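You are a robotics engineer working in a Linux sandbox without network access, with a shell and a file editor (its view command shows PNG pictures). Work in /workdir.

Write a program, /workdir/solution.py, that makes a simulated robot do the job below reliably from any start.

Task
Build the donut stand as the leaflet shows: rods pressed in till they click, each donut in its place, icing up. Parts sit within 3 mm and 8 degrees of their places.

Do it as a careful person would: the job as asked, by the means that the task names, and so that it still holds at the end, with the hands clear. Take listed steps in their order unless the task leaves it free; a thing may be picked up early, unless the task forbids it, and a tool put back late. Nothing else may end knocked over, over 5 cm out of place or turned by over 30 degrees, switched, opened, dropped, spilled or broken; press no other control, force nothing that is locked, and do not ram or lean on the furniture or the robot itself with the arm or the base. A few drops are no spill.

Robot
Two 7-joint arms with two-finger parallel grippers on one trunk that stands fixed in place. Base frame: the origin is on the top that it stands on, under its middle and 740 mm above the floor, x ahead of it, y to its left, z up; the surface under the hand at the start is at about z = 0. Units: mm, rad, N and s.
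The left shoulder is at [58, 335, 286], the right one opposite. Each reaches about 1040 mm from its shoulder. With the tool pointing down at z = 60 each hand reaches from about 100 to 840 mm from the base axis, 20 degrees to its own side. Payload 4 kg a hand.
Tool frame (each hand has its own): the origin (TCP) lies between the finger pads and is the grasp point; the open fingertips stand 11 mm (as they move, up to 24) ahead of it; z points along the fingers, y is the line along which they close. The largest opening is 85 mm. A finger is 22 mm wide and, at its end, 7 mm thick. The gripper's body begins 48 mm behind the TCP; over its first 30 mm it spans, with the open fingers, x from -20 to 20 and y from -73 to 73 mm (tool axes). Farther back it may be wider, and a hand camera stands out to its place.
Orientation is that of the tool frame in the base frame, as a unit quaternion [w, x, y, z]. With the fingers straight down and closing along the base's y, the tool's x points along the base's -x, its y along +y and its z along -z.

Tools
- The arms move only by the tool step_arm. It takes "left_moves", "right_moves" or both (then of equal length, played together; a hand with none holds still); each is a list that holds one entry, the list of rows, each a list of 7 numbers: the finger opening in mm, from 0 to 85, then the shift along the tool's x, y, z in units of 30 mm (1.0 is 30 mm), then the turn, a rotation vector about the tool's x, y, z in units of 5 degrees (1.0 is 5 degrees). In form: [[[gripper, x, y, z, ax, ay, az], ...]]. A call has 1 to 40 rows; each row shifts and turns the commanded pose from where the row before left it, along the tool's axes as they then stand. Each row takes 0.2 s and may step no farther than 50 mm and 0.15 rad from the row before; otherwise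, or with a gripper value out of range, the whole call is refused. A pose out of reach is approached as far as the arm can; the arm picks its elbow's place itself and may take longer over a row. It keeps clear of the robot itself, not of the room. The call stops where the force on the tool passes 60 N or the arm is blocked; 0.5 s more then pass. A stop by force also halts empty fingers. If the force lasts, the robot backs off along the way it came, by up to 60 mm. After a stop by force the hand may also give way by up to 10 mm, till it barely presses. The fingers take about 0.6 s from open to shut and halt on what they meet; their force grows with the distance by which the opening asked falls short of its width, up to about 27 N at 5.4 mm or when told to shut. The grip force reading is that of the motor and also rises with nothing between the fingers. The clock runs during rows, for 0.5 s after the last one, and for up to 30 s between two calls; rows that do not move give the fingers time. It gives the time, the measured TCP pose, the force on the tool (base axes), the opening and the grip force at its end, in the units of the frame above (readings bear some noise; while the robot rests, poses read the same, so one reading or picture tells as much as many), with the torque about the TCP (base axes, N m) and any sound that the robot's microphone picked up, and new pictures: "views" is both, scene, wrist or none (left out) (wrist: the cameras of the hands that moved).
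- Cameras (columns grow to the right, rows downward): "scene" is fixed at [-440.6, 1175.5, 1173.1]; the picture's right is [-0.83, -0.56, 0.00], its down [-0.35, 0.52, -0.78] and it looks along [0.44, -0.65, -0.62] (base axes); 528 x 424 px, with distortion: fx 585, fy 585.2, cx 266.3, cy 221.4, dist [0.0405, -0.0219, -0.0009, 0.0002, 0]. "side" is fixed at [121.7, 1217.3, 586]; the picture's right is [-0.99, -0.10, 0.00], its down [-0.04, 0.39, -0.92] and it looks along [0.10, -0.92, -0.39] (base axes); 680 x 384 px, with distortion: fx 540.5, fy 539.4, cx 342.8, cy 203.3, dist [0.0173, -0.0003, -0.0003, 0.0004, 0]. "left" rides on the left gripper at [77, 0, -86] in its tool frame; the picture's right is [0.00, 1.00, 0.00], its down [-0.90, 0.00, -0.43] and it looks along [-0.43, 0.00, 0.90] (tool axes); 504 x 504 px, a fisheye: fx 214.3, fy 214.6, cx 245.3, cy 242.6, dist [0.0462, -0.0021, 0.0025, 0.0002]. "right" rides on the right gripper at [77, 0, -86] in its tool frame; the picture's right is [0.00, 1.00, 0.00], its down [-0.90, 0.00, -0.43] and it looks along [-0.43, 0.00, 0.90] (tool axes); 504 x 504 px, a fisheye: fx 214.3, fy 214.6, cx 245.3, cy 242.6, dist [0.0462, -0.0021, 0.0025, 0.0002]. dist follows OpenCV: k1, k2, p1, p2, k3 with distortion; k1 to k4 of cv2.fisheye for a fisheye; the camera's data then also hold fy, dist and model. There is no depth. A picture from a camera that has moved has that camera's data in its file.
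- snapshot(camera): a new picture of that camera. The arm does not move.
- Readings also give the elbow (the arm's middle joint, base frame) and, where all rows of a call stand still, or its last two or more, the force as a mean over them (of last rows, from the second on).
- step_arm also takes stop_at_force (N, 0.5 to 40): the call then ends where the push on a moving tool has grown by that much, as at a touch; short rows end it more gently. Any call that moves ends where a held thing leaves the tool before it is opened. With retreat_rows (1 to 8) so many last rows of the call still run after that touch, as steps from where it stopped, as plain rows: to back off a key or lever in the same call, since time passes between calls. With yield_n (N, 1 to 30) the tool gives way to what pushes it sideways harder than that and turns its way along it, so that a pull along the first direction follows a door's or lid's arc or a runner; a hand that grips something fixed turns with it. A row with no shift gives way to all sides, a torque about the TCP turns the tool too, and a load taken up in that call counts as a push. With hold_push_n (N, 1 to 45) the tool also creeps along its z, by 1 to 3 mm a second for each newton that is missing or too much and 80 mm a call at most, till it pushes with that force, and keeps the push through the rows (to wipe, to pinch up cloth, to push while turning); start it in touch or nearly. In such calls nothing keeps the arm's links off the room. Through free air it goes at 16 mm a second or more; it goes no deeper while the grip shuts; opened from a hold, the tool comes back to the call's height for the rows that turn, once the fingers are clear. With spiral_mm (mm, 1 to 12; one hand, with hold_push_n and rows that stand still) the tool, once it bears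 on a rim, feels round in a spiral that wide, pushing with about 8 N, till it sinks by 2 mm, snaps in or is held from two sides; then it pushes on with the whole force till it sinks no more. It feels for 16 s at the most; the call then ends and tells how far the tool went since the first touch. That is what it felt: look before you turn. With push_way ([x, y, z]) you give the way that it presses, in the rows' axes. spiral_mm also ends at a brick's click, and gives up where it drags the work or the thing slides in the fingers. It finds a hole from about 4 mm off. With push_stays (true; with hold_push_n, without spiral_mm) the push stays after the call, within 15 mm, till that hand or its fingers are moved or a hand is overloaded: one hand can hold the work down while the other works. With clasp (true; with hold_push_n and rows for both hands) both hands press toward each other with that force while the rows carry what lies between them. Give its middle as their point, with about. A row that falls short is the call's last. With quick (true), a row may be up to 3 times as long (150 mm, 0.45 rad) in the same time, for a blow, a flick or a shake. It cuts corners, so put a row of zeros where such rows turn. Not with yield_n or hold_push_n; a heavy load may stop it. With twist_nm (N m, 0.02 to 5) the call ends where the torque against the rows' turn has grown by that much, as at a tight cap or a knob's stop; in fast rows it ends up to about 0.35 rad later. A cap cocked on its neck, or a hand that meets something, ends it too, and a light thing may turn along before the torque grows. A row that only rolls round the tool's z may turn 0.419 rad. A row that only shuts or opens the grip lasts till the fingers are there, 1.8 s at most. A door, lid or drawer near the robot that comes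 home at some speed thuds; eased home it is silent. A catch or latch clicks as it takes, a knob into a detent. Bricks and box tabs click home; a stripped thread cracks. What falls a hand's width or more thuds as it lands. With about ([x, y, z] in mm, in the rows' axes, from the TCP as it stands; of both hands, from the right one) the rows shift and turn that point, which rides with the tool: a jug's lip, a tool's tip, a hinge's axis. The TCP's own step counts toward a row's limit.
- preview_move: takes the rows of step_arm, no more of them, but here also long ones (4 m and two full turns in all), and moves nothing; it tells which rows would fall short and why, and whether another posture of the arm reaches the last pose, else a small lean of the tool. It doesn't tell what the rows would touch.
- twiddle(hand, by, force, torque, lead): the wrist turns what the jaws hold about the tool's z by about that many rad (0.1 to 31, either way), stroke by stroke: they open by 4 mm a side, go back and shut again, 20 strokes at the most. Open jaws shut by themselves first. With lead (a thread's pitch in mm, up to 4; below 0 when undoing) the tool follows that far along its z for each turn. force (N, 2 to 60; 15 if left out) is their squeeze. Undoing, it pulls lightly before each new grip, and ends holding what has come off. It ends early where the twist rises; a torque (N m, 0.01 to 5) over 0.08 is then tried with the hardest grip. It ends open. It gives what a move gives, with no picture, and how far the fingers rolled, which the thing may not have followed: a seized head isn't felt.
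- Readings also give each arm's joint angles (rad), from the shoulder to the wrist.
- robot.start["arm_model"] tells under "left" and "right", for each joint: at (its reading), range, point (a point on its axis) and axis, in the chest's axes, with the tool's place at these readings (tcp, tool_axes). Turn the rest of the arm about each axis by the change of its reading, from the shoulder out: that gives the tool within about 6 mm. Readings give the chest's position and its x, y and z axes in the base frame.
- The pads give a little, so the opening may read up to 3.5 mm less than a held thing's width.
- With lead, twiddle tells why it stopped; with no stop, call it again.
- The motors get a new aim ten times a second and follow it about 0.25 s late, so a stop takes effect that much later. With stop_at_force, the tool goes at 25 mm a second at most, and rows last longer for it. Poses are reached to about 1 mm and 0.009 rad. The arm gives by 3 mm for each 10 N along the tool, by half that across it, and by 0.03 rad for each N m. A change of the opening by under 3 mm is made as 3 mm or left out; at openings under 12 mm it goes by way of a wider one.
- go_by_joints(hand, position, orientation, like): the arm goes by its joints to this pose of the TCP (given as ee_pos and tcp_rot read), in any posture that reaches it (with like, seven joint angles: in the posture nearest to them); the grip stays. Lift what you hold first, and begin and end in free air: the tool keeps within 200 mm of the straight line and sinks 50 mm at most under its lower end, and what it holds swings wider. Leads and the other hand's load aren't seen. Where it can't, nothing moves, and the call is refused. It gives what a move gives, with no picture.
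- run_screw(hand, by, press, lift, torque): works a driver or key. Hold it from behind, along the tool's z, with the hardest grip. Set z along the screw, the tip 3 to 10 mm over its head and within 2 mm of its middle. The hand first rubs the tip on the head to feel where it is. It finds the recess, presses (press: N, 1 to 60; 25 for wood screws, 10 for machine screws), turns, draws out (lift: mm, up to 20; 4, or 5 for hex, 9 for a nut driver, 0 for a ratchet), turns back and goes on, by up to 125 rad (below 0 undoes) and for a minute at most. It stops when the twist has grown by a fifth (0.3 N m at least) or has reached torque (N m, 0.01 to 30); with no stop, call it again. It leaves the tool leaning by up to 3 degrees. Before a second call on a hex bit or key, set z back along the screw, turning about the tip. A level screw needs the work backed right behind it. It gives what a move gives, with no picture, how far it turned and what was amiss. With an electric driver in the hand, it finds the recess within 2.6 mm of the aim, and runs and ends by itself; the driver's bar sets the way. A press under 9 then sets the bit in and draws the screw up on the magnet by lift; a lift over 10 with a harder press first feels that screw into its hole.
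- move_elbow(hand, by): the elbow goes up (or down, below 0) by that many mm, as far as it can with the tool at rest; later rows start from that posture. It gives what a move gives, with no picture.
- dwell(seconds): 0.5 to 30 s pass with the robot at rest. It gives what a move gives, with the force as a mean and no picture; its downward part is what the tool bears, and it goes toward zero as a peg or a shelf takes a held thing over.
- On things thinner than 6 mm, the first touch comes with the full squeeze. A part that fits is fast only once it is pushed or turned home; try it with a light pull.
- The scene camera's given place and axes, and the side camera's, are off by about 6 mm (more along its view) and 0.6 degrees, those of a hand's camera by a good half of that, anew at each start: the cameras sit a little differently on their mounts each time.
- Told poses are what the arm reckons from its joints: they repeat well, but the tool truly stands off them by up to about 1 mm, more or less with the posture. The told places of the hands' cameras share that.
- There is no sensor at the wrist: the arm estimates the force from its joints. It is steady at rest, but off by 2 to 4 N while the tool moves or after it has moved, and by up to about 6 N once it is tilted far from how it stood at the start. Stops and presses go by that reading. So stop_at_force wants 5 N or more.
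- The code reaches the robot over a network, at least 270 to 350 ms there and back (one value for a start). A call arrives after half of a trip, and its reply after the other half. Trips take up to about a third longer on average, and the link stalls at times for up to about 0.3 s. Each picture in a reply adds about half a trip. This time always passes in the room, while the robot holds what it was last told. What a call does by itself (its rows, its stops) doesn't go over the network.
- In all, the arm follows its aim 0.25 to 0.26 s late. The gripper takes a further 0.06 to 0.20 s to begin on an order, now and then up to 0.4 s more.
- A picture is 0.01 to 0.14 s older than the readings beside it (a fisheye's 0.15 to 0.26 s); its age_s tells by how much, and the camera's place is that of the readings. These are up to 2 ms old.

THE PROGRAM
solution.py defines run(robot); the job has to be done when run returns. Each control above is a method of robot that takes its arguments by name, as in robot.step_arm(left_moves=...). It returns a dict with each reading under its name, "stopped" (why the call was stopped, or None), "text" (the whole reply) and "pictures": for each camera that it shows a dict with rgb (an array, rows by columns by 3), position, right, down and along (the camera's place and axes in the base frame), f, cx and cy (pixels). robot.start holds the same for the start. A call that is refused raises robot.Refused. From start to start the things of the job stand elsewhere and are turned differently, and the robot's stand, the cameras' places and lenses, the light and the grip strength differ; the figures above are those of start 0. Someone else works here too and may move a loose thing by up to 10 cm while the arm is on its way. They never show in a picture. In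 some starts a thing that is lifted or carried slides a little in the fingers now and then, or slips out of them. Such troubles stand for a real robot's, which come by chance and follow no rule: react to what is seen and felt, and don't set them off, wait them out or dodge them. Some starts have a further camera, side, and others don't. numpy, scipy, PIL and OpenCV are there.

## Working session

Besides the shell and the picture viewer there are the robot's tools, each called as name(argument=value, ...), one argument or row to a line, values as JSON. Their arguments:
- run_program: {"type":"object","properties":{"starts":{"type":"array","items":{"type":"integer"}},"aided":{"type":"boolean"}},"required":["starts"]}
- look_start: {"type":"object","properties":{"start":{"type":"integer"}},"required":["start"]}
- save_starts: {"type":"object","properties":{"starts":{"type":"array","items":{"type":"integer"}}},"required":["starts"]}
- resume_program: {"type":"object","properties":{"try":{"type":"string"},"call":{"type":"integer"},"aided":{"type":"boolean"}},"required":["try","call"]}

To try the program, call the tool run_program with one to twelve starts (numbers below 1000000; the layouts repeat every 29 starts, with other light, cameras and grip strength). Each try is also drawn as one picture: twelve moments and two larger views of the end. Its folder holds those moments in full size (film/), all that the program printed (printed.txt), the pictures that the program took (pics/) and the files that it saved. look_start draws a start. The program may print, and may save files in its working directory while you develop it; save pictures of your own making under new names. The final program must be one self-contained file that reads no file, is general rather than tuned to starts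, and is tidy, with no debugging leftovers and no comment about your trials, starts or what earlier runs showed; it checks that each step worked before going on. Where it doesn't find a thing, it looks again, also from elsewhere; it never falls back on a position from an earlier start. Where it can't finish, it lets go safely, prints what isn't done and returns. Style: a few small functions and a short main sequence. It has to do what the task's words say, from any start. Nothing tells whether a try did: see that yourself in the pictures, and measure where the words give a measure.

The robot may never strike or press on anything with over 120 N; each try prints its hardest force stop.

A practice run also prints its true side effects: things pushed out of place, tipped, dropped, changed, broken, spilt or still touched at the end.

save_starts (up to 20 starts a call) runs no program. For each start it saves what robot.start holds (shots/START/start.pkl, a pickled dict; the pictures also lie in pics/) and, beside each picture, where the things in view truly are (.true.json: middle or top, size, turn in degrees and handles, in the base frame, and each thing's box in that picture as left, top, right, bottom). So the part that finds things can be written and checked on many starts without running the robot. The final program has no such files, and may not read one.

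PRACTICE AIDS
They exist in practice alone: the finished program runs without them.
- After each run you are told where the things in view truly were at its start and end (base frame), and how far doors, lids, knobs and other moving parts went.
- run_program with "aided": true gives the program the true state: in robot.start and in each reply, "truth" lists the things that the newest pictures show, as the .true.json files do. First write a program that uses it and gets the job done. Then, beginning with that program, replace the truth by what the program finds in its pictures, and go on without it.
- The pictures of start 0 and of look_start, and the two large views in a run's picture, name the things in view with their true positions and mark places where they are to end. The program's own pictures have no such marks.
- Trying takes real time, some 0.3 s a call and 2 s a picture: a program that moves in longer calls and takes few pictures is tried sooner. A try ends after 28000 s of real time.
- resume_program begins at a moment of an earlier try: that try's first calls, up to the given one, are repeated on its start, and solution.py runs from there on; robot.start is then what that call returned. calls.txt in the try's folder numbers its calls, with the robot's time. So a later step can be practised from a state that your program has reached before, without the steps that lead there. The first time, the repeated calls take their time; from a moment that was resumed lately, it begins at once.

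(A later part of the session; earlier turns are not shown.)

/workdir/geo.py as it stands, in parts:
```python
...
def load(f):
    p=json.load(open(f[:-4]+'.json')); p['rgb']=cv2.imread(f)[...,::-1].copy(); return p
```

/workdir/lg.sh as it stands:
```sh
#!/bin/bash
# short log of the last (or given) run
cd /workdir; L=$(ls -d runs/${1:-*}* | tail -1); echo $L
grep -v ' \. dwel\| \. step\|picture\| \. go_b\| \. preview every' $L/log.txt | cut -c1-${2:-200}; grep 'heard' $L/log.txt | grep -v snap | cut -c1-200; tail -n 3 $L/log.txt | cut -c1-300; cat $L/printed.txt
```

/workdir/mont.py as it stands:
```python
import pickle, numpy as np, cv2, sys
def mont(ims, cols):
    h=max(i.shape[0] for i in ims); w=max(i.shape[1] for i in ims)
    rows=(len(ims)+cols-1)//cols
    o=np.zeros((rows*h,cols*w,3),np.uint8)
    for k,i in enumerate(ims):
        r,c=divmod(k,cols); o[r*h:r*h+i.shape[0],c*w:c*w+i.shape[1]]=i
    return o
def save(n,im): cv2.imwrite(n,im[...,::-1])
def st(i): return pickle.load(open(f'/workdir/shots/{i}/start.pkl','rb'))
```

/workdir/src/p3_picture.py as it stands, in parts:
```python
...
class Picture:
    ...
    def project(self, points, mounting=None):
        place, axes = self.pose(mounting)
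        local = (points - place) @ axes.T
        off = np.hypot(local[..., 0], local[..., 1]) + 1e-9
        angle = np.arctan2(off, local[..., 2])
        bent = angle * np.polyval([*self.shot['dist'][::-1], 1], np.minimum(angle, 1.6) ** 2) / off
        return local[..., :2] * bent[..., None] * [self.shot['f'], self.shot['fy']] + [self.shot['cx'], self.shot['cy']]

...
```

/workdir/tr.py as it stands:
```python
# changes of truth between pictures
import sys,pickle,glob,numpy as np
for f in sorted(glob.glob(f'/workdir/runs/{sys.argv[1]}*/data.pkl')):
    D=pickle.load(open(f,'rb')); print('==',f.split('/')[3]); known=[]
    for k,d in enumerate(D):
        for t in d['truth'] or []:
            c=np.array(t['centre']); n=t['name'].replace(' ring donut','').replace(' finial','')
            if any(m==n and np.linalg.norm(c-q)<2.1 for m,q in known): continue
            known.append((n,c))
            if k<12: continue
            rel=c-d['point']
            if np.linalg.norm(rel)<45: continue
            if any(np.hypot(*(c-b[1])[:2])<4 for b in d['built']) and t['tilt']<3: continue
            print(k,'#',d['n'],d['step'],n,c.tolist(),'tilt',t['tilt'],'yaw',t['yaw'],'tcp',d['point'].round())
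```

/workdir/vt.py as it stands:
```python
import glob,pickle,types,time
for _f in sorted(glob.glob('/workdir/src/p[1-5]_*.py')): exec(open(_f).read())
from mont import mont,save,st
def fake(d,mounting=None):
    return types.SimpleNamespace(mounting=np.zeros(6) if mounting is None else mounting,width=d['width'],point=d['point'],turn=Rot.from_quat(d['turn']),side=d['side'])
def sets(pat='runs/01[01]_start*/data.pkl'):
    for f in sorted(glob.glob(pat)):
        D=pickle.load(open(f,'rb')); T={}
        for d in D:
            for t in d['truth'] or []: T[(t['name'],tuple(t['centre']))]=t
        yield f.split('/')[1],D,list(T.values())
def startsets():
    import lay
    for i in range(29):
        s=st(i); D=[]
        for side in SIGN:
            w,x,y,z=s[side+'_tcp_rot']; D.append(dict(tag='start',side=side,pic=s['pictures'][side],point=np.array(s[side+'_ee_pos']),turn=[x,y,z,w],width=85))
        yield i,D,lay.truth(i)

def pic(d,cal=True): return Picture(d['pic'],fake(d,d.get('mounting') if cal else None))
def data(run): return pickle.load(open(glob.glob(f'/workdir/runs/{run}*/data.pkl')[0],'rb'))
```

View /workdir/v/a.png

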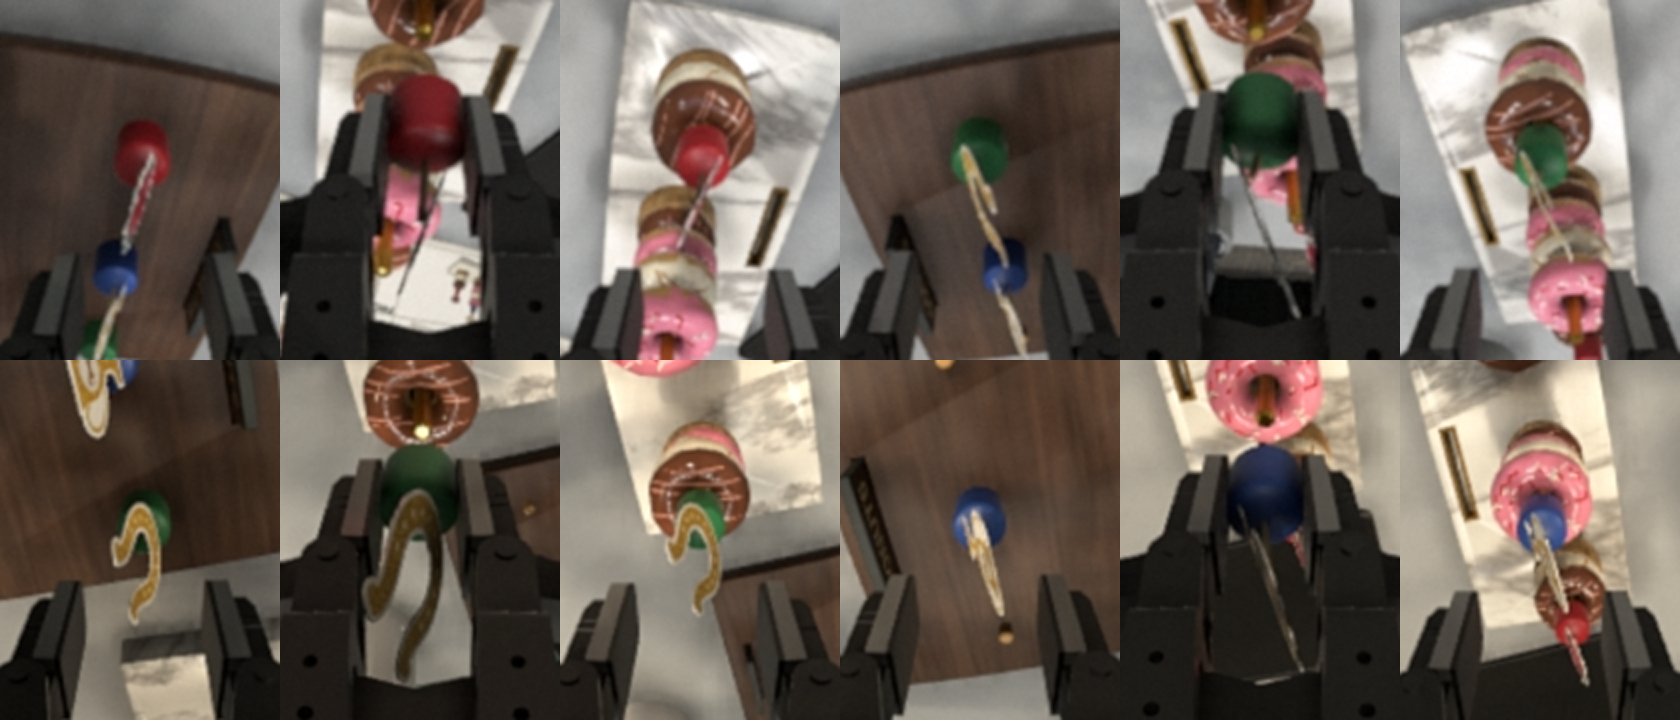

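```bash
cd /workdir && awk '/STEP 16/{f=1} /STEP 17/{f=0} f' runs/020_start1/log.txt | grep -v 'preview' | cut -c1-210 | sed -E 's/ (-?[0-9]\.[0-9] ){7}e[0-9]+//' | head -40; python3 - <<'E'
import pickle,glob
D=pickle.load(open('/workdir/runs/020_start1/data.pkl','rb'))
for k in (68,69,70):
    print([t for t in D[k]['truth'] if 'horse' in t['name']])
E
```

```text
#477 t980 STEP 16 horseshoe left
#477 t980 take horseshoe left -12 23 180 0.50
#478 t985  . go_b r 199.9 -649.8 350.9 F 1.8 1.1 0.8 w 36.80 0.10 -1.1 0.1 0.1 1.6 -0.0 1.4 0.1 
#479 t987  . step l 200.1 649.9 349.6 F 0.3 0.1 -0.4 w 36.80 0.20  
#480 t995  . go_b l 233.6 -302.9 249.0 F -0.6 -0.3 0.2 w 36.80 0.10 1.3 0.7 -0.0 1.0 -0.0 1.2 0.2 
#481 t997  . step l 259.8 -394.8 130.1 F 0.0 -0.6 0.2 w 37.20 0.10  
#482 t999  . step l 260.6 -393.7 119.2 F 0.9 -0.7 -0.1 w 36.80 0.00  
#483 t999 picture 68
#483 t999 rack [-1.09 3.20 0.32 0.70] 0.99
#484 t1000  . step l 260.6 -393.8 119.3 F 0.8 -0.8 -0.2 w 36.80 0.10  
#485 t1001  . step l 259.2 -391.6 104.9 F 0.5 0.3 -0.4 w 36.80 0.10  
#486 t1002  . step l 258.8 -391.7 88.8 F -1.1 -0.2 -0.2 w 36.80 0.10  
#487 t1004  . step l 258.8 -391.3 49.2 F -1.1 -2.0 0.1 w 36.80 0.00  
#488 t1006  . step l 258.9 -391.3 49.4 F -0.7 -2.0 0.3 w 22.90 39.20  
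#488 t1006 grip 22.90 39.20 [0.21 0.09 0.09]
#489 t1008  . step l 259.1 -391.7 74.5 F 0.6 -1.0 0.3 w 22.90 39.80  
#490 t1009  . step l 258.7 -391.1 130.0 F -0.5 0.6 -1.3 w 22.50 39.80  
#491 t1011  . step l 233.6 -304.2 247.9 F 0.3 -1.3 0.7 w 22.50 40.00  
#491 t1011 set left 180 0.69
#492 t1018  . go_b l 169.3 -180.0 274.8 F 1.1 1.1 2.0 w 22.50 39.70 1.5 0.6 0.0 1.2 0.2 1.4 -1.8 
#493 t1020  . step l 169.0 -179.6 230.5 F -0.2 0.1 -0.3 w 22.50 39.40  
#494 t1021  . step l 169.3 -179.3 198.5 F 0.3 0.2 1.6 w 22.50 39.70  
#495 t1021 picture 69
#495 t1021 base [-0.99 1.79 0.33 -0.28] 0.97
#496 t1022  . step l 169.0 -180.5 198.7 F 0.6 0.3 1.4 w 22.50 40.20  
#497 t1023  . step l 168.0 -178.6 187.3 F 0.5 -0.4 0.3 w 22.50 39.80  
#498 t1026  . step l 168.0 -178.6 150.0 F 1.0 0.4 5.1 w 22.50 39.70  
#498 t1026 threaded [-0.09 -0.23 -13.40] 16.00 [1.00 0.40 5.10]
#499 t1028  . step l 168.0 -178.5 149.9 F 1.1 -0.2 0.7 w 37.60 0.10  
#500 t1029  . step l 168.0 -178.2 162.9 F 1.1 0.2 -0.7 w 37.60 0.00  
#501 t1030  . step l 168.1 -178.6 231.2 F -0.6 0.1 -0.1 w 37.60 0.10  
#502 t1030 picture 70
#503 t1032  . step l 169.2 -179.4 275.6 F -0.5 1.3 1.0 w 37.60 0.00  
[{'name': 'horseshoe finial', 'centre': [260.0, -393.0, 52.0], 'size': [39.0, 23.0, 64.0], 'yaw': -84.0, 'tilt': 0, 'foot_top_z': [20.0, 85.0]}]
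[{'name': 'horseshoe finial', 'centre': [171.0, -178.0, 202.0], 'size': [39.0, 23.0, 64.0], 'yaw': 7.0, 'tilt': 1, 'foot_top_z': [170.0, 235.0]}]
[{'name': 'horseshoe finial', 'centre': [170.0, -177.0, 153.0], 'size': [39.0, 23.0, 64.0], 'yaw': 7.0, 'tilt': 0, 'foot_top_z': [121.0, 186.0]}]
```

```bash
cd /workdir; ls runs/023_start9 runs/023_start9/film
```

```text
runs/023_start9:
calls.txt
data.pkl
film
film.png
log.txt
pics
printed.txt
solution.py
states.pkl

runs/023_start9/film:
00_0s.png
01_26s.png
02_86s.png
03_148s.png
04_226s.png
05_295s.png
06_409s.png
07_519s.png
08_724s.png
09_903s.png
10_1187s.png
11_1251s.png
```

```bash
cd /workdir && cat > t7.py <<'E'
from vt import *
ims=[]
for run,ks in (('020_start4',(70,71,72,73,74,75)),('020_start2',(77,78,79,80,81,82))):
    D=data(run)
    for k in ks:
        d=D[k]; p=pic(d); t=[t for t in d['truth'] if d['step'][0] in t['name']][0]
        u,v=p.project(np.array(t['centre'])).astype(int); u=np.clip(u,45,433); v=np.clip(v+10,70,413)
        im=(255*(d['pic']['rgb'][v-70:v+70,u-45:u+45]/255.)**0.7).astype(np.uint8)
        ims.append(cv2.resize(im,None,fx=3,fy=3,interpolation=cv2.INTER_CUBIC))
from PIL import Image
Image.fromarray(np.vstack([np.hstack(ims[:6]),np.hstack(ims[6:])])).save('v/a.png')
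E
python3 t7.py
```

```text
(no output)
```

View /workdir/v/a.png

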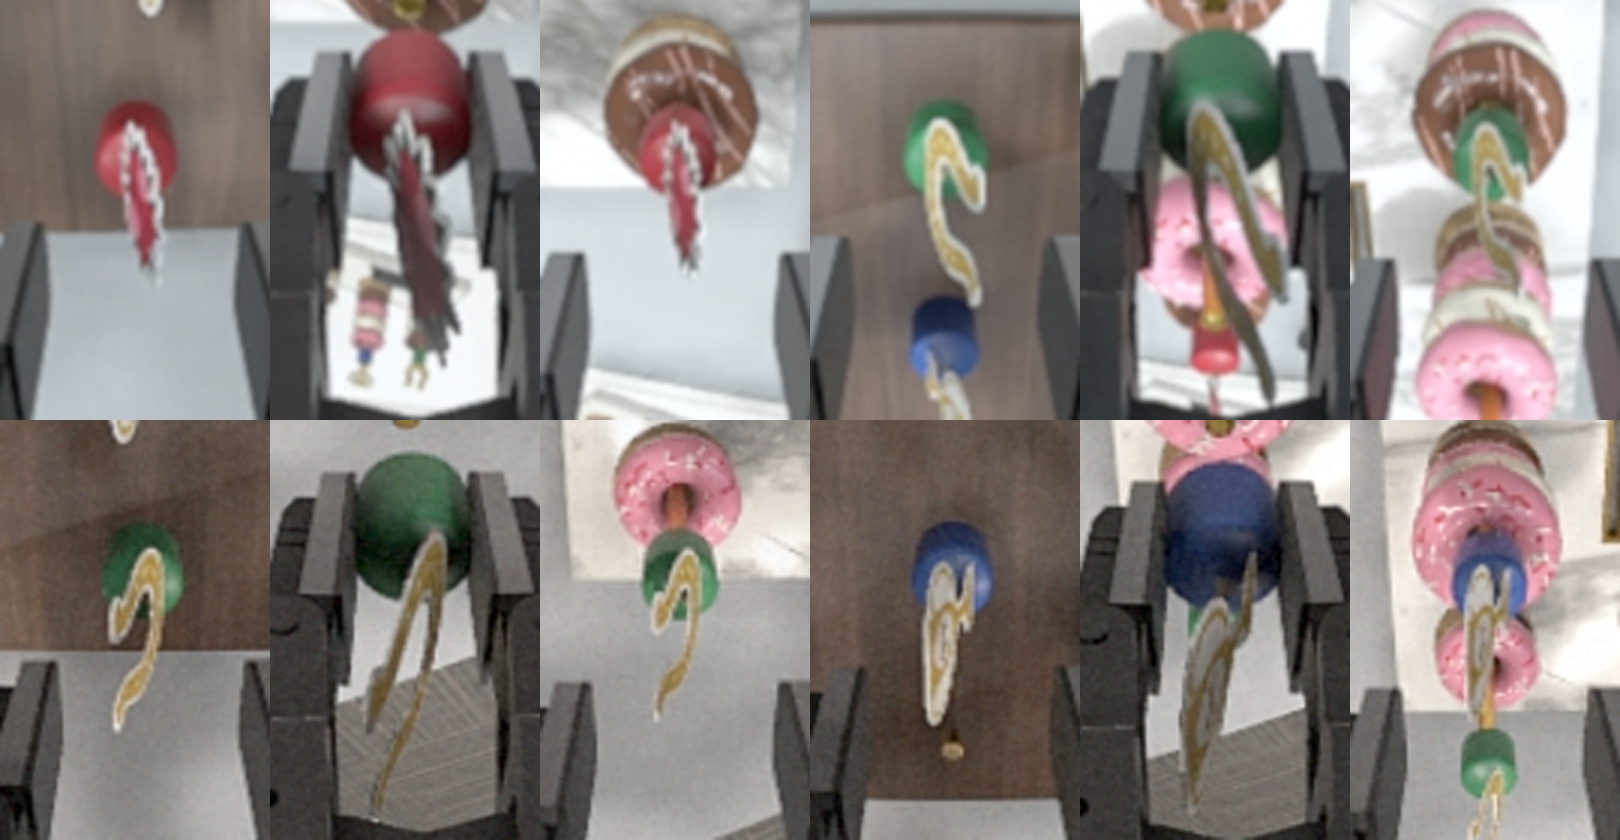

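```bash
cd /workdir && ./lg.sh 023_start15 170 | sed -E 's/ (-?[0-9]\.[0-9] ){7}e[0-9]+//' | head -70; python3 tr.py 023_start15 | head -30
```

```text
runs/023_start15
#10 t34 survey 0.69 1.15
#10 t34 stock [267.00 -690.00 256.00] 19
#37 t100 calibrated left 6 [-1.87 4.09 -4.77 -0.13 0.20 -0.29] [353.54 -358.21 272.47]
#65 t174 calibrated right 6 [-1.55 3.03 8.28 -0.34 0.07 0.04] [354.40 -358.85 272.21]
#65 t174 stock [264.00 -688.43 256.00] 19
#65 t174 STEP 0 medium rod left
#65 t174 take medium rod right 0 8 140 0.59
#71 t193 rack [-3.87 -0.43 -0.47 0.07] 1.00
#77 t202 grip 8.00 35.70 [0.20 -0.04 -0.50]
#80 t207 set left 80 0.43
#81 t207 REFUSED go_by_joints it found no way there; nothing moved
#87 t215 base [-0.36 -0.02 -0.02 -0.63] 0.95
#90 t220 touch [-0.28 -0.25 -0.10] [-0.50 -1.60 2.40]
#92 t221 foot [0.20 -0.43 0.00] 1.00
#94 t225 tried [0.00 0.00 0.00] [-0.16 -0.27 -15.90] 19.00 [-3.50 -1.40 -3.20]
#94 t225 pressed [366.00 -263.10 90.50] [-3.50 -1.40 -3.20]
#100 t232 STEP 1 long rod middle
#100 t232 take long rod right 0 8 200 0.38
#106 t244 rack [-0.36 -1.13 -0.04 -0.02] 0.41
#106 t244 TROUBLE the rack is not where it was
#115 t267 again base 0.69 [0.00 0.00 0.00]
#115 t267 again rack 1.07 [3.00 0.00 0.00]
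#115 t267 stock [260.13 -688.86 255.53] 19
#115 t267 take long rod right 0 8 200 0.38
#122 t281 rack [0.14 -2.18 0.09 -0.03] 0.36
#122 t281 TROUBLE the rack is not where it was
#131 t305 again base 0.68 [0.00 0.00 0.00]
#131 t305 again rack 1.09 [6.00 3.00 0.00]
#131 t305 stock [260.13 -688.86 255.53] 19
#131 t305 take long rod right 0 8 200 0.38
#138 t318 rack [0.27 -1.61 0.03 0.66] 1.00
#144 t328 grip 8.00 36.20 [-0.11 0.42 0.00]
#147 t332 set middle 200 0.40
#148 t332 REFUSED go_by_joints it found no way there; nothing moved
#154 t340 base [0.57 -0.12 -0.05 0.11] 0.98
#157 t345 touch [-0.23 0.46 -0.20] [-1.10 -0.90 1.60]
#159 t346 foot [2.36 0.04 0.00] 1.00
#161 t350 tried [0.00 0.00 0.00] [0.14 0.34 -14.99] 19.00 [-2.00 -0.50 0.70]
#163 t352 pressed [371.00 -359.30 116.60] [-6.10 1.00 14.70]
#169 t359 STEP 2 short rod right
#169 t359 take short rod right 0 8 80 0.52
#175 t369 rack [-0.08 2.06 -0.04 -0.35] 1.00
#181 t378 grip 8.00 35.60 [0.20 0.76 -0.30]
#184 t383 set right 320 0.53
#189 t397 base [-0.03 0.57 0.02 0.62] 0.98
#192 t403 touch [0.26 0.36 -0.10] [-2.90 0.80 1.80]
#194 t404 foot [0.95 0.28 0.00] 1.00
#196 t407 tried [0.00 0.00 0.00] [0.18 0.20 -1.20] 19.00 [-0.40 0.20 -0.60]
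#199 t411 tried [0.00 0.00 0.00] [-1.12 0.33 -7.70] 19.00 [0.30 3.20 -0.50]
#208 t420 pressed [378.10 -446.30 60.20] [-1.60 12.00 34.40]
#214 t427 STEP 3 disc left
#214 t427 take disc right -36 56 40 0.71
#220 t442 ring 0.83 [0.00 -1.50 0.00] [0.10 -1.68 0.22] 1.00
#224 t447 ring 0.86 [0.00 0.00 0.00] [0.12 0.52 0.57] 0.98
#226 t451 grip 53.10 35.50 [0.16 -0.39 0.27]
#229 t456 set left 160 0.71
#234 t461 base [-4.57 -0.10 3.52 -0.11] 0.98
#237 t470 tried [0.00 0.00 0.00] [0.84 0.83 -109.27] 109.50 [-2.80 -1.30 0.10]
#241 t475 ring 0.97 [0.00 1.50 0.00] [-0.08 0.65 -0.11] 1.00
#242 t476 STEP 4 disc middle
#242 t476 take disc right -28 56 40 0.65
#248 t488 ring 0.87 [-1.50 -3.00 0.00] [-1.73 -2.73 0.70] 1.00
#252 t493 ring 0.87 [0.00 0.00 0.00] [0.37 0.36 0.28] 1.00
#254 t496 grip 53.10 35.80 [-0.43 0.19 0.21]
#257 t501 set middle 20 1.37
#258 t501 REFUSED go_by_joints it found no way there; nothing moved
#264 t510 base [-1.00 -0.01 0.15 0.40] 1.00
#267 t520 tried [0.00 0.00 0.00] [-0.74 0.23 -131.88] 132.00 [0.60 0.80 1.20]
#271 t524 ring 0.70 [0.00 1.50 0.00] [-0.11 0.23 -2.54] 0.96
== 023_start15
34 # 213 ('short rod', 'right') marble base [349.0, -358.0, 12.0] tilt 0 yaw -84.0 tcp [ 378. -446.  232.]
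51 # 330 ('strawberry', 'left') strawberry [149.0, -817.0, 334.0] tilt 36 yaw 39.0 tcp [330. 220. 330.]
78 # 502 ('chocolate', 'right') strawberry [168.0, -639.0, 43.0] tilt 44 yaw 42.0 tcp [224. -52. 103.]
78 # 502 ('chocolate', 'right') rose [211.0, -709.0, 30.0] tilt 95 yaw -32.0 tcp [224. -52. 103.]
96 # 635 ('strawberry', 'middle') strawberry [454.0, -265.0, 13.0] tilt 0 yaw -141.0 tcp [ 330. -620.  330.]
```

```bash
cd /workdir && ./lg.sh 023_start12 170 | sed -E 's/ (-?[0-9]\.[0-9] ){7}e[0-9]+//' | head -50
```

```text
runs/023_start12
#10 t33 survey 0.69 1.15
#10 t33 stock [297.00 -248.10 248.00] 19
#37 t106 calibrated left 6 [-1.79 3.07 0.62 -0.22 0.06 0.08] [174.59 93.24 274.12]
#65 t192 calibrated right 6 [2.22 2.49 -5.58 0.09 -0.12 0.02] [172.93 93.96 274.22]
#65 t192 stock [297.00 -250.33 248.00] 19
#65 t192 STEP 0 medium rod left
#65 t192 take medium rod right 0 8 140 0.69
#71 t214 rack [-3.87 1.15 1.75 0.10] 1.00
#77 t223 grip 8.10 30.60 [-0.28 -0.17 0.20]
#82 t232 TROUBLE it slipped out of the fingers
#90 t260 again base 0.81 [3.00 0.00 0.00]
#90 t260 again rack 1.20 [6.00 3.00 0.00]
#90 t260 stock [293.13 -249.18 249.75] 19
#90 t260 take medium rod right 0 8 40 0.69
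#97 t281 rack [0.46 1.16 -0.08 -0.44] 0.98
#103 t291 grip 7.50 31.10 [0.00 0.06 0.30]
#106 t296 set left 260 0.45
#107 t296 REFUSED go_by_joints it found no way there; nothing moved
#113 t304 base [0.58 0.15 0.07 0.14] 0.95
#116 t309 touch [-0.67 0.28 0.00] [-1.20 -2.00 3.50]
#118 t310 foot [1.32 -0.56 0.00] 1.00
#120 t314 tried [0.00 0.00 0.00] [0.36 0.42 -9.50] 19.00 [-0.20 -1.70 2.90]
#132 t327 TROUBLE the rod did not click
#139 t345 tried [0.00 0.00 0.00] [0.38 -0.53 -12.88] 14 [1.00 -3.20 4.30]
#151 t376 again base 0.84 [0.00 0.00 0.00]
#151 t376 again rack 1.16 [3.00 3.00 0.00]
#151 t376 stock [293.59 -248.02 249.67] 19
#151 t376 take medium rod left 10 8 0 0.52
#157 t391 rack [1.44 -0.74 -0.08 -0.53] 0.99
#161 t397 TROUBLE the fingers met something
#171 t428 again base 0.83 [0.00 0.00 0.00]
#171 t428 again rack 1.15 [3.00 3.00 0.00]
#171 t428 stock [295.03 -248.76 249.58] 19
#171 t428 take medium rod left 10 8 0 0.52
#177 t441 rack [-0.06 -0.12 -0.03 -0.70] 0.99
#181 t447 TROUBLE the fingers met something
#191 t478 again base 0.84 [0.00 0.00 0.00]
#191 t478 again rack 1.17 [3.00 3.00 2.00]
#191 t478 stock [294.96 -248.88 249.56] 19
#191 t478 take medium rod left 10 8 0 0.52
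#197 t492 rack [0.35 0.34 0.10 -0.70] 0.99
#201 t498 TROUBLE the fingers met something
#202 t499  . step l 354.8 -271.7 220.2 F -1.6 0.2 1.7 w 23.50 0.10 
#203 t501  . step l 323.4 -217.3 289.1 F 0.3 1.4 -1.1 w 23.50 0.00 
#204 t513  . go_b l 150.1 819.8 350.0 F -0.8 -0.1 -0.3 w 23.50 0.10 
The medium rod (left): it slipped out of the fingers.
The medium rod (left): the rod did not click.
The medium rod (left): the fingers met something.
The medium rod (left): the fingers met something.
```

```bash
cd /workdir && cat > seg.sh <<'E'
#!/bin/bash
# seg.sh RUN FROM TO : log lines by call number
awk -v a=$2 -v b=$3 '{n=substr($1,2)+0} n>=a && n<=b' /workdir/runs/$1*/log.txt | grep -v 'preview every' | sed -E 's/ (-?[0-9]\.[0-9] ){7}e[0-9]+//; s/stopped in row/stop/; s/the force on the tool changed by as much as was asked/force/; s/ \((right|left) hand\)//' | cut -c1-${4:-170}
E
chmod +x seg.sh; ./seg.sh 023_start12 76 84; echo; ./seg.sh 023_start12 100 142; echo; ./seg.sh 023_start15 193 213
```

```text
#76 t222  . step r 352.9 -271.5 87.2 F 1.2 -1.4 2.4 w 8.10 31.50 
#77 t223  . dwel r 352.9 -271.5 87.2 F 1.0 -1.3 2.4 w 8.10 30.60 
#77 t223 grip 8.10 30.60 [-0.28 -0.17 0.20]
#78 t225  . step r 353.0 -271.9 112.2 F -0.2 -2.4 -1.0 w 8.10 30.50 
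#79 t226  . step r 353.2 -271.4 254.0 F -1.0 -1.0 0.4 w 0.00 24.40 stop 4: the held thing left the tool
#80 t228  . dwel r 353.3 -271.3 253.8 F -0.8 -1.0 0.5 w 0.00 24.80 
#81 t230  . dwel r 353.3 -271.3 253.8 F -0.8 -0.9 0.4 w 0.00 24.40 
#82 t232  . dwel r 353.3 -271.3 253.8 F -0.8 -1.0 0.6 w 0.00 25.20 
#82 t232 TROUBLE it slipped out of the fingers
#83 t233  . step r 353.3 -271.6 290.7 F 0.3 -1.7 -0.4 w 0.00 25.20 
#84 t243  . go_b r 330.0 -619.7 330.1 F 0.0 -1.5 1.7 w 0.00 25.20 

#100 t285  . step r 353.7 -270.0 126.6 F -0.1 -2.2 2.2 w 24.10 0.10 
#101 t287  . step r 353.2 -270.1 87.1 F -0.9 -1.9 1.8 w 24.10 0.00 
#102 t289  . step r 353.6 -270.2 87.3 F 0.3 -2.2 2.1 w 7.50 30.20 
#103 t291  . dwel r 353.6 -270.2 87.3 F 0.4 -2.1 1.9 w 7.50 31.10 
#103 t291 grip 7.50 31.10 [0.00 0.06 0.30]
#104 t293  . step r 352.9 -270.6 111.6 F -0.1 -1.0 -0.8 w 7.50 30.20 
#105 t294  . step r 353.7 -271.0 254.5 F 0.1 -1.7 0.7 w 7.50 30.70 
#106 t296  . step r 352.9 -271.4 302.8 F -0.8 -0.8 -1.8 w 7.50 31.10 
#106 t296 set left 260 0.45
#107 t296 REFUSED go_by_joints it found no way there; nothing moved
#109 t301  . step r 182.3 190.3 302.1 F 0.6 -2.1 -0.3 w 7.50 30.30 
#111 t302  . step r 183.1 189.9 232.0 F -0.2 -1.9 0.1 w 7.50 30.00 
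#112 t304  . step r 181.2 190.0 161.3 F -0.3 -0.4 0.9 w 7.50 30.70 
#113 t304 picture 20
#113 t304 base [0.58 0.15 0.07 0.14] 0.95
#114 t306  . step r 180.8 189.2 162.0 F 0.4 -0.6 1.1 w 7.50 30.60 
#115 t307  . step r 182.0 176.1 135.4 F 0.4 -2.2 0.3 w 7.50 30.80 
#116 t309  . step r 180.5 175.7 107.3 F -1.2 -2.0 3.5 w 7.50 30.50 stop 4: force
#116 t309 touch [-0.67 0.28 0.00] [-1.20 -2.00 3.50]
#117 t310  . step r 181.7 175.0 111.5 F 0.7 -1.7 -0.3 w 7.50 31.00 
#118 t310 picture 21
#118 t310 foot [1.32 -0.56 0.00] 1.00
#119 t312  . step r 183.5 189.6 110.8 F -0.5 -2.7 1.2 w 7.50 30.90 
#120 t314  . step r 183.5 189.1 97.8 F -0.2 -1.7 2.9 w 7.50 30.80 stop 5: force
#120 t314 tried [0.00 0.00 0.00] [0.36 0.42 -9.50] 19.00 [-0.20 -1.70 2.90]
#121 t315  . step r 183.5 189.2 97.8 F -0.7 -3.0 8.2 w 7.50 30.90 
#122 t316  . step r 183.5 189.4 97.7 F -1.3 -4.4 13.7 w 7.50 30.90 
#123 t317  . step r 183.7 190.1 97.7 F -2.1 -5.8 19.1 w 7.50 30.70 
#124 t319  . step r 183.8 190.3 96.9 F -2.6 -5.9 21.5 w 7.50 30.60 
#125 t320  . step r 183.9 190.2 94.5 F -3.0 -6.0 21.8 w 7.50 31.10 
#126 t321  . step r 184.0 190.3 93.0 F -4.0 -6.8 25.7 w 7.50 30.70 
#127 t322  . step r 183.9 190.3 92.9 F -4.0 -7.5 31.6 w 7.50 30.60 
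#128 t323  . step r 183.9 190.5 92.6 F -5.2 -10.4 37.5 w 7.50 30.90 
#129 t324  . step r 183.9 190.4 92.5 F -5.0 -10.5 41.3 w 7.50 31.00 
#130 t325  . step r 183.9 190.5 92.3 F -5.0 -11.6 45.9 w 7.50 30.50 
#131 t326  . step r 183.8 190.7 92.1 F -6.9 -13.6 52.5 w 7.50 31.10 
#132 t327  . step r 183.4 190.9 91.5 F -9.2 -15.7 57.2 w 7.50 30.70 
#132 t327 TROUBLE the rod did not click
#133 t329  . step r 184.3 189.1 220.3 F -0.2 0.0 0.4 w 7.50 30.80 
#134 t331  . step r 183.8 189.2 289.8 F -0.3 -1.9 0.9 w 7.50 31.00 
#135 t339  . go_b r 353.3 -271.7 303.3 F -1.7 -0.7 1.1 w 7.50 30.90 
#137 t341  . step r 353.0 -271.2 253.3 F -0.8 -2.0 0.9 w 7.50 31.10 
#138 t343  . step r 353.6 -269.0 121.5 F -0.4 -1.9 0.8 w 7.50 30.40 
#139 t345  . step r 353.1 -268.4 86.4 F 1.0 -3.2 4.3 w 7.50 30.70 
#139 t345 tried [0.00 0.00 0.00] [0.38 -0.53 -12.88] 14 [1.00 -3.20 4.30]
#140 t346  . step r 353.1 -268.2 83.6 F 1.4 -1.9 1.5 w 7.50 30.80 
#141 t348  . step r 353.0 -268.0 82.3 F -0.5 -0.3 1.4 w 23.50 0.00 
#142 t349  . step r 353.4 -268.1 97.8 F -0.5 0.5 -0.8 w 23.50 0.10 

#193 t404  . step r 385.9 -462.4 84.1 F -1.6 -0.3 0.4 w 8.00 36.30 
#194 t404 picture 33
#194 t404 foot [0.95 0.28 0.00] 1.00
#195 t406  . step r 374.5 -451.5 84.6 F -1.2 -0.4 -1.1 w 8.00 35.90 
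#196 t407  . step r 374.6 -452.2 79.4 F -0.4 0.2 -0.6 w 8.00 35.80 stop 3: force
#196 t407 tried [0.00 0.00 0.00] [0.18 0.20 -1.20] 19.00 [-0.40 0.20 -0.60]
#197 t408  . step r 374.4 -452.2 84.6 F -0.8 0.5 -1.7 w 8.00 35.70 
#198 t409  . step r 374.3 -452.1 84.4 F -0.9 0.4 -1.6 w 8.00 35.50 
#199 t411  . step r 375.6 -451.2 72.9 F 0.3 3.2 -0.5 w 8.30 35.40 stop 4: force
#199 t411 tried [0.00 0.00 0.00] [-1.12 0.33 -7.70] 19.00 [0.30 3.20 -0.50]
#200 t412  . step r 375.4 -451.0 71.2 F 1.9 3.7 3.0 w 8.30 36.10 
#201 t413  . step r 375.8 -450.7 67.6 F -0.8 1.6 2.3 w 8.30 36.30 
#202 t414  . step r 375.7 -450.4 65.2 F -0.7 2.8 2.3 w 8.00 35.70 
#203 t415  . step r 375.7 -450.2 64.8 F -1.5 3.8 9.6 w 8.00 35.80 
#204 t416  . step r 375.7 -450.3 64.4 F -2.5 3.7 14.5 w 8.00 36.00 
#205 t417  . step r 376.0 -449.7 63.1 F -4.0 4.7 21.7 w 8.00 36.00 
#206 t418  . step r 376.0 -449.7 62.8 F -4.5 5.7 29.1 w 8.00 36.10 
#207 t419  . step r 376.1 -449.7 62.4 F -6.3 7.7 34.6 w 8.00 35.50 
#208 t420  . step r 378.1 -446.3 60.2 F -1.6 12.0 34.4 w 8.00 35.80 heard: snap
#208 t420 pressed [378.10 -446.30 60.20] [-1.60 12.00 34.40]
#209 t421  . step r 378.1 -446.3 60.2 F -1.9 1.4 -1.0 w 8.00 35.60 
#210 t423  . step r 378.2 -445.3 60.9 F -1.3 0.4 0.9 w 24.30 0.00 
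#211 t424  . step r 378.3 -445.7 75.6 F -1.7 1.0 -1.1 w 24.30 0.10 
#212 t426  . step r 378.2 -446.0 232.4 F -1.9 -0.6 -1.7 w 24.30 0.10 
#213 t426 picture 34
```

```bash
cd /workdir && cat > rods.py <<'E'
import sys,glob,re
for f in sorted(glob.glob(f'/workdir/runs/{sys.argv[1]}*/log.txt')):
    out=None
    for l in open(f):
        if ' take ' in l: 
            a=l.split(); name=a[3][:3] if 'rod' in l else None; pitch=a[6] if name else 0
        if ' grip ' in l: gw=l.split()[3][:3]+'/'+l.split()[4][:2]
        if ' touch ' in l: tz=re.findall(r'\[(.*?)\]',l)[0].split()[2]
        if ' foot ' in l: out=[f.split('/')[3][4:],name,'p'+pitch,gw,'t'+tz[:-1],'f'+','.join(x[:-1] for x in re.findall(r'\[(.*?)\]',l)[0].split()[:2])]; z0=None; continue
        if out is None: continue
        if ' . step' in l: a=l.split(); z=float(a[7]); F=float(a[11])
        if ' tried ' in l: d=float(re.findall(r'\[(.*?)\]',l)[1].split()[2]); out.append('%.1f'%d); z0=z-d; seq=[]
        elif ' . step' in l and z0 is not None: seq.append('%.0f:%.0f'%(z0-z,F))
        if 'pressed' in l or 'TROUBLE' in l: print(*out,'|',*seq,'FAIL' if 'TROU' in l else ''); out=None
E
python3 rods.py 023
```

```text
start10 med p0 8.0/36 t0.1 f2.1,0.0 -14.9 | 15:8 15:13 16:17 
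start10 lon p0 8.0/36 t-0.1 f0.3,0.0 -16.0 | 
start10 sho p0 8.0/36 t-0.2 f0.0,0.4 -14.9 | 15:8 16:15 
start11 med p0 8.0/21 t-0.4 f2.6,-0.0 -17.4 | 
start11 lon p0 8.0/21 t0.1 f0.3,-0.0 -15.9 | 
start11 sho p0 8.0/21 t-0.5 f-1.6,0.6 -14.7 | 15:7 15:14 16:18 
start12 med p0 7.5/31 t0.0 f1.3,-0.5 -9.5 | 10:8 10:14 10:19 10:22 13:22 14:26 14:32 15:38 15:41 15:46 15:52 16:57 FAIL
start13 med p0 7.9/34 t0.1 f1.1,0.0 -14.8 | 15:9 16:15 
start13 lon p0 7.9/34 t-0.3 f-0.5,-0.3 -15.0 | 15:8 16:13 
start13 sho p0 7.9/34 t-0.7 f-1.6,0.0 -15.6 | 
start14 med p0 8.0/21 t-0.4 f-1.2,-0.4 -15.0 | 15:8 18:10 
start14 lon p0 8.0/21 t-0.1 f1.0,0.0 -14.5 | 15:7 16:11 
start14 sho p0 8.0/21 t-0.2 f-0.8,-0.1 -14.6 | 15:7 16:10 
start15 med p0 8.0/35 t-0.1 f0.2,-0.4 -15.9 | 
start15 lon p0 8.0/36 t-0.2 f2.3,0.0 -15.0 | 15:7 16:15 
start15 sho p0 8.0/35 t-0.1 f0.9,0.2 -1.2 -7.7 | 9:3 13:2 15:2 16:10 16:14 18:22 18:29 18:35 20:34 
start16 med p0 7.9/23 t2.3 f0.3,-0.6 -15.2 | 15:7 16:12 
start16 lon p0 7.9/23 t-0.0 f-1.2,-0.0 -16.0 | 
start16 sho p0 7.9/23 t-0.6 f0.4,0.2 -14.8 | 15:8 16:13 
start17 med p0 7.5/24 t-0.2 f-0.5,-1.0 -16.0 | 
start17 lon p0 8.1/24 t-0.1 f1.9,-0.3 -14.8 | 15:10 16:15 
start17 sho p0 8.1/24 t-0.1 f-0.2,0.6 -0.5 -0.8 -14.9 | 15:8 16:13 
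start18 med p0 8.1/38 t0.0 f0.7,-0.2 -14.9 | 15:7 16:11 
start18 lon p0 8.1/39 t-0.1 f1.5,-0.0 -14.8 | 15:7 16:12 
start18 sho p0 8.1/39 t-0.2 f0.5,-0.1 -16.2 | 
start9 med p0 7.9/21 t-0.0 f1.0,0.2 -15.8 | 
start9 lon p0 7.9/21 t-0.2 f0.3,0.1 -15.9 | 
start9 sho p0 7.9/21 t-0.1 f1.4,-0.0 -16.1 | 
```

```bash
cd /workdir && ./seg.sh 023_start12 156 162; cat > crop.py <<'E'
# crop.py RUN k1,k2,... [half] [scale] [cols] : crops round a point ahead of the TCP
import sys
from vt import *
from PIL import Image
D=data(sys.argv[1]); ks=[int(k) for k in sys.argv[2].split(',')]
half=int(sys.argv[3]) if len(sys.argv)>3 else 100; sc=float(sys.argv[4]) if len(sys.argv)>4 else 2; cols=int(sys.argv[5]) if len(sys.argv)>5 else 4
ims=[]
for k in ks:
    d=D[k]; p=pic(d); u,v=p.project(d['point']+Rot.from_quat(d['turn']).apply([0,0,50])).astype(int)
    u=np.clip(u,half,504-half); v=np.clip(v,half,504-half)
    im=(255*(d['pic']['rgb'][v-half:v+half,u-half:u+half]/255.)**0.8).astype(np.uint8)
    im=cv2.resize(im,None,fx=sc,fy=sc,interpolation=cv2.INTER_CUBIC); cv2.putText(im,str(k),(4,18),0,0.6,(255,255,0),2); ims.append(im)
Image.fromarray(mont(ims,min(cols,len(ims)))).save('v/a.png')
E
grep picture runs/023_start12/log.txt | sed -n '16,36p' | tr '\n' ' '; python3 crop.py 023_start12 15,19,20,21,25,29 100 2.4 3
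```

```text
#156 t391  . step l 353.2 -271.5 157.0 F -1.7 -1.3 1.1 w 23.50 0.00 
#157 t391 picture 25
#157 t391 rack [1.44 -0.74 -0.08 -0.53] 0.99
#158 t392  . step l 353.2 -271.2 156.8 F -1.5 -1.1 0.5 w 23.50 0.00 
#159 t394  . step l 354.7 -272.6 142.0 F -1.8 1.3 1.7 w 23.50 0.10 
#160 t395  . step l 353.2 -274.0 128.0 F -1.6 -1.6 2.6 w 23.50 0.20 
#161 t397  . step l 352.8 -275.2 114.5 F -0.5 -1.3 0.6 w 23.50 0.30 stop 4: force
#161 t397 TROUBLE the fingers met something
#162 t398  . step l 352.6 -274.4 220.1 F -3.0 -2.0 2.3 w 23.50 0.10 
#71 t214 picture 15 #85 t243 picture 16 #87 t248 picture 17 #90 t260 picture 18 #97 t281 picture 19 #113 t304 picture 20 #118 t310 picture 21 #146 t360 picture 22 #148 t365 picture 23 #151 t376 picture 24 #157 t391 picture 25 #166 t412 picture 26 #168 t417 picture 27 #171 t428 picture 28 #177 t441 picture 29 #186 t461 picture 30 #188 t467 picture 31 #191 t478 picture 32 #197 t492 picture 33 
```

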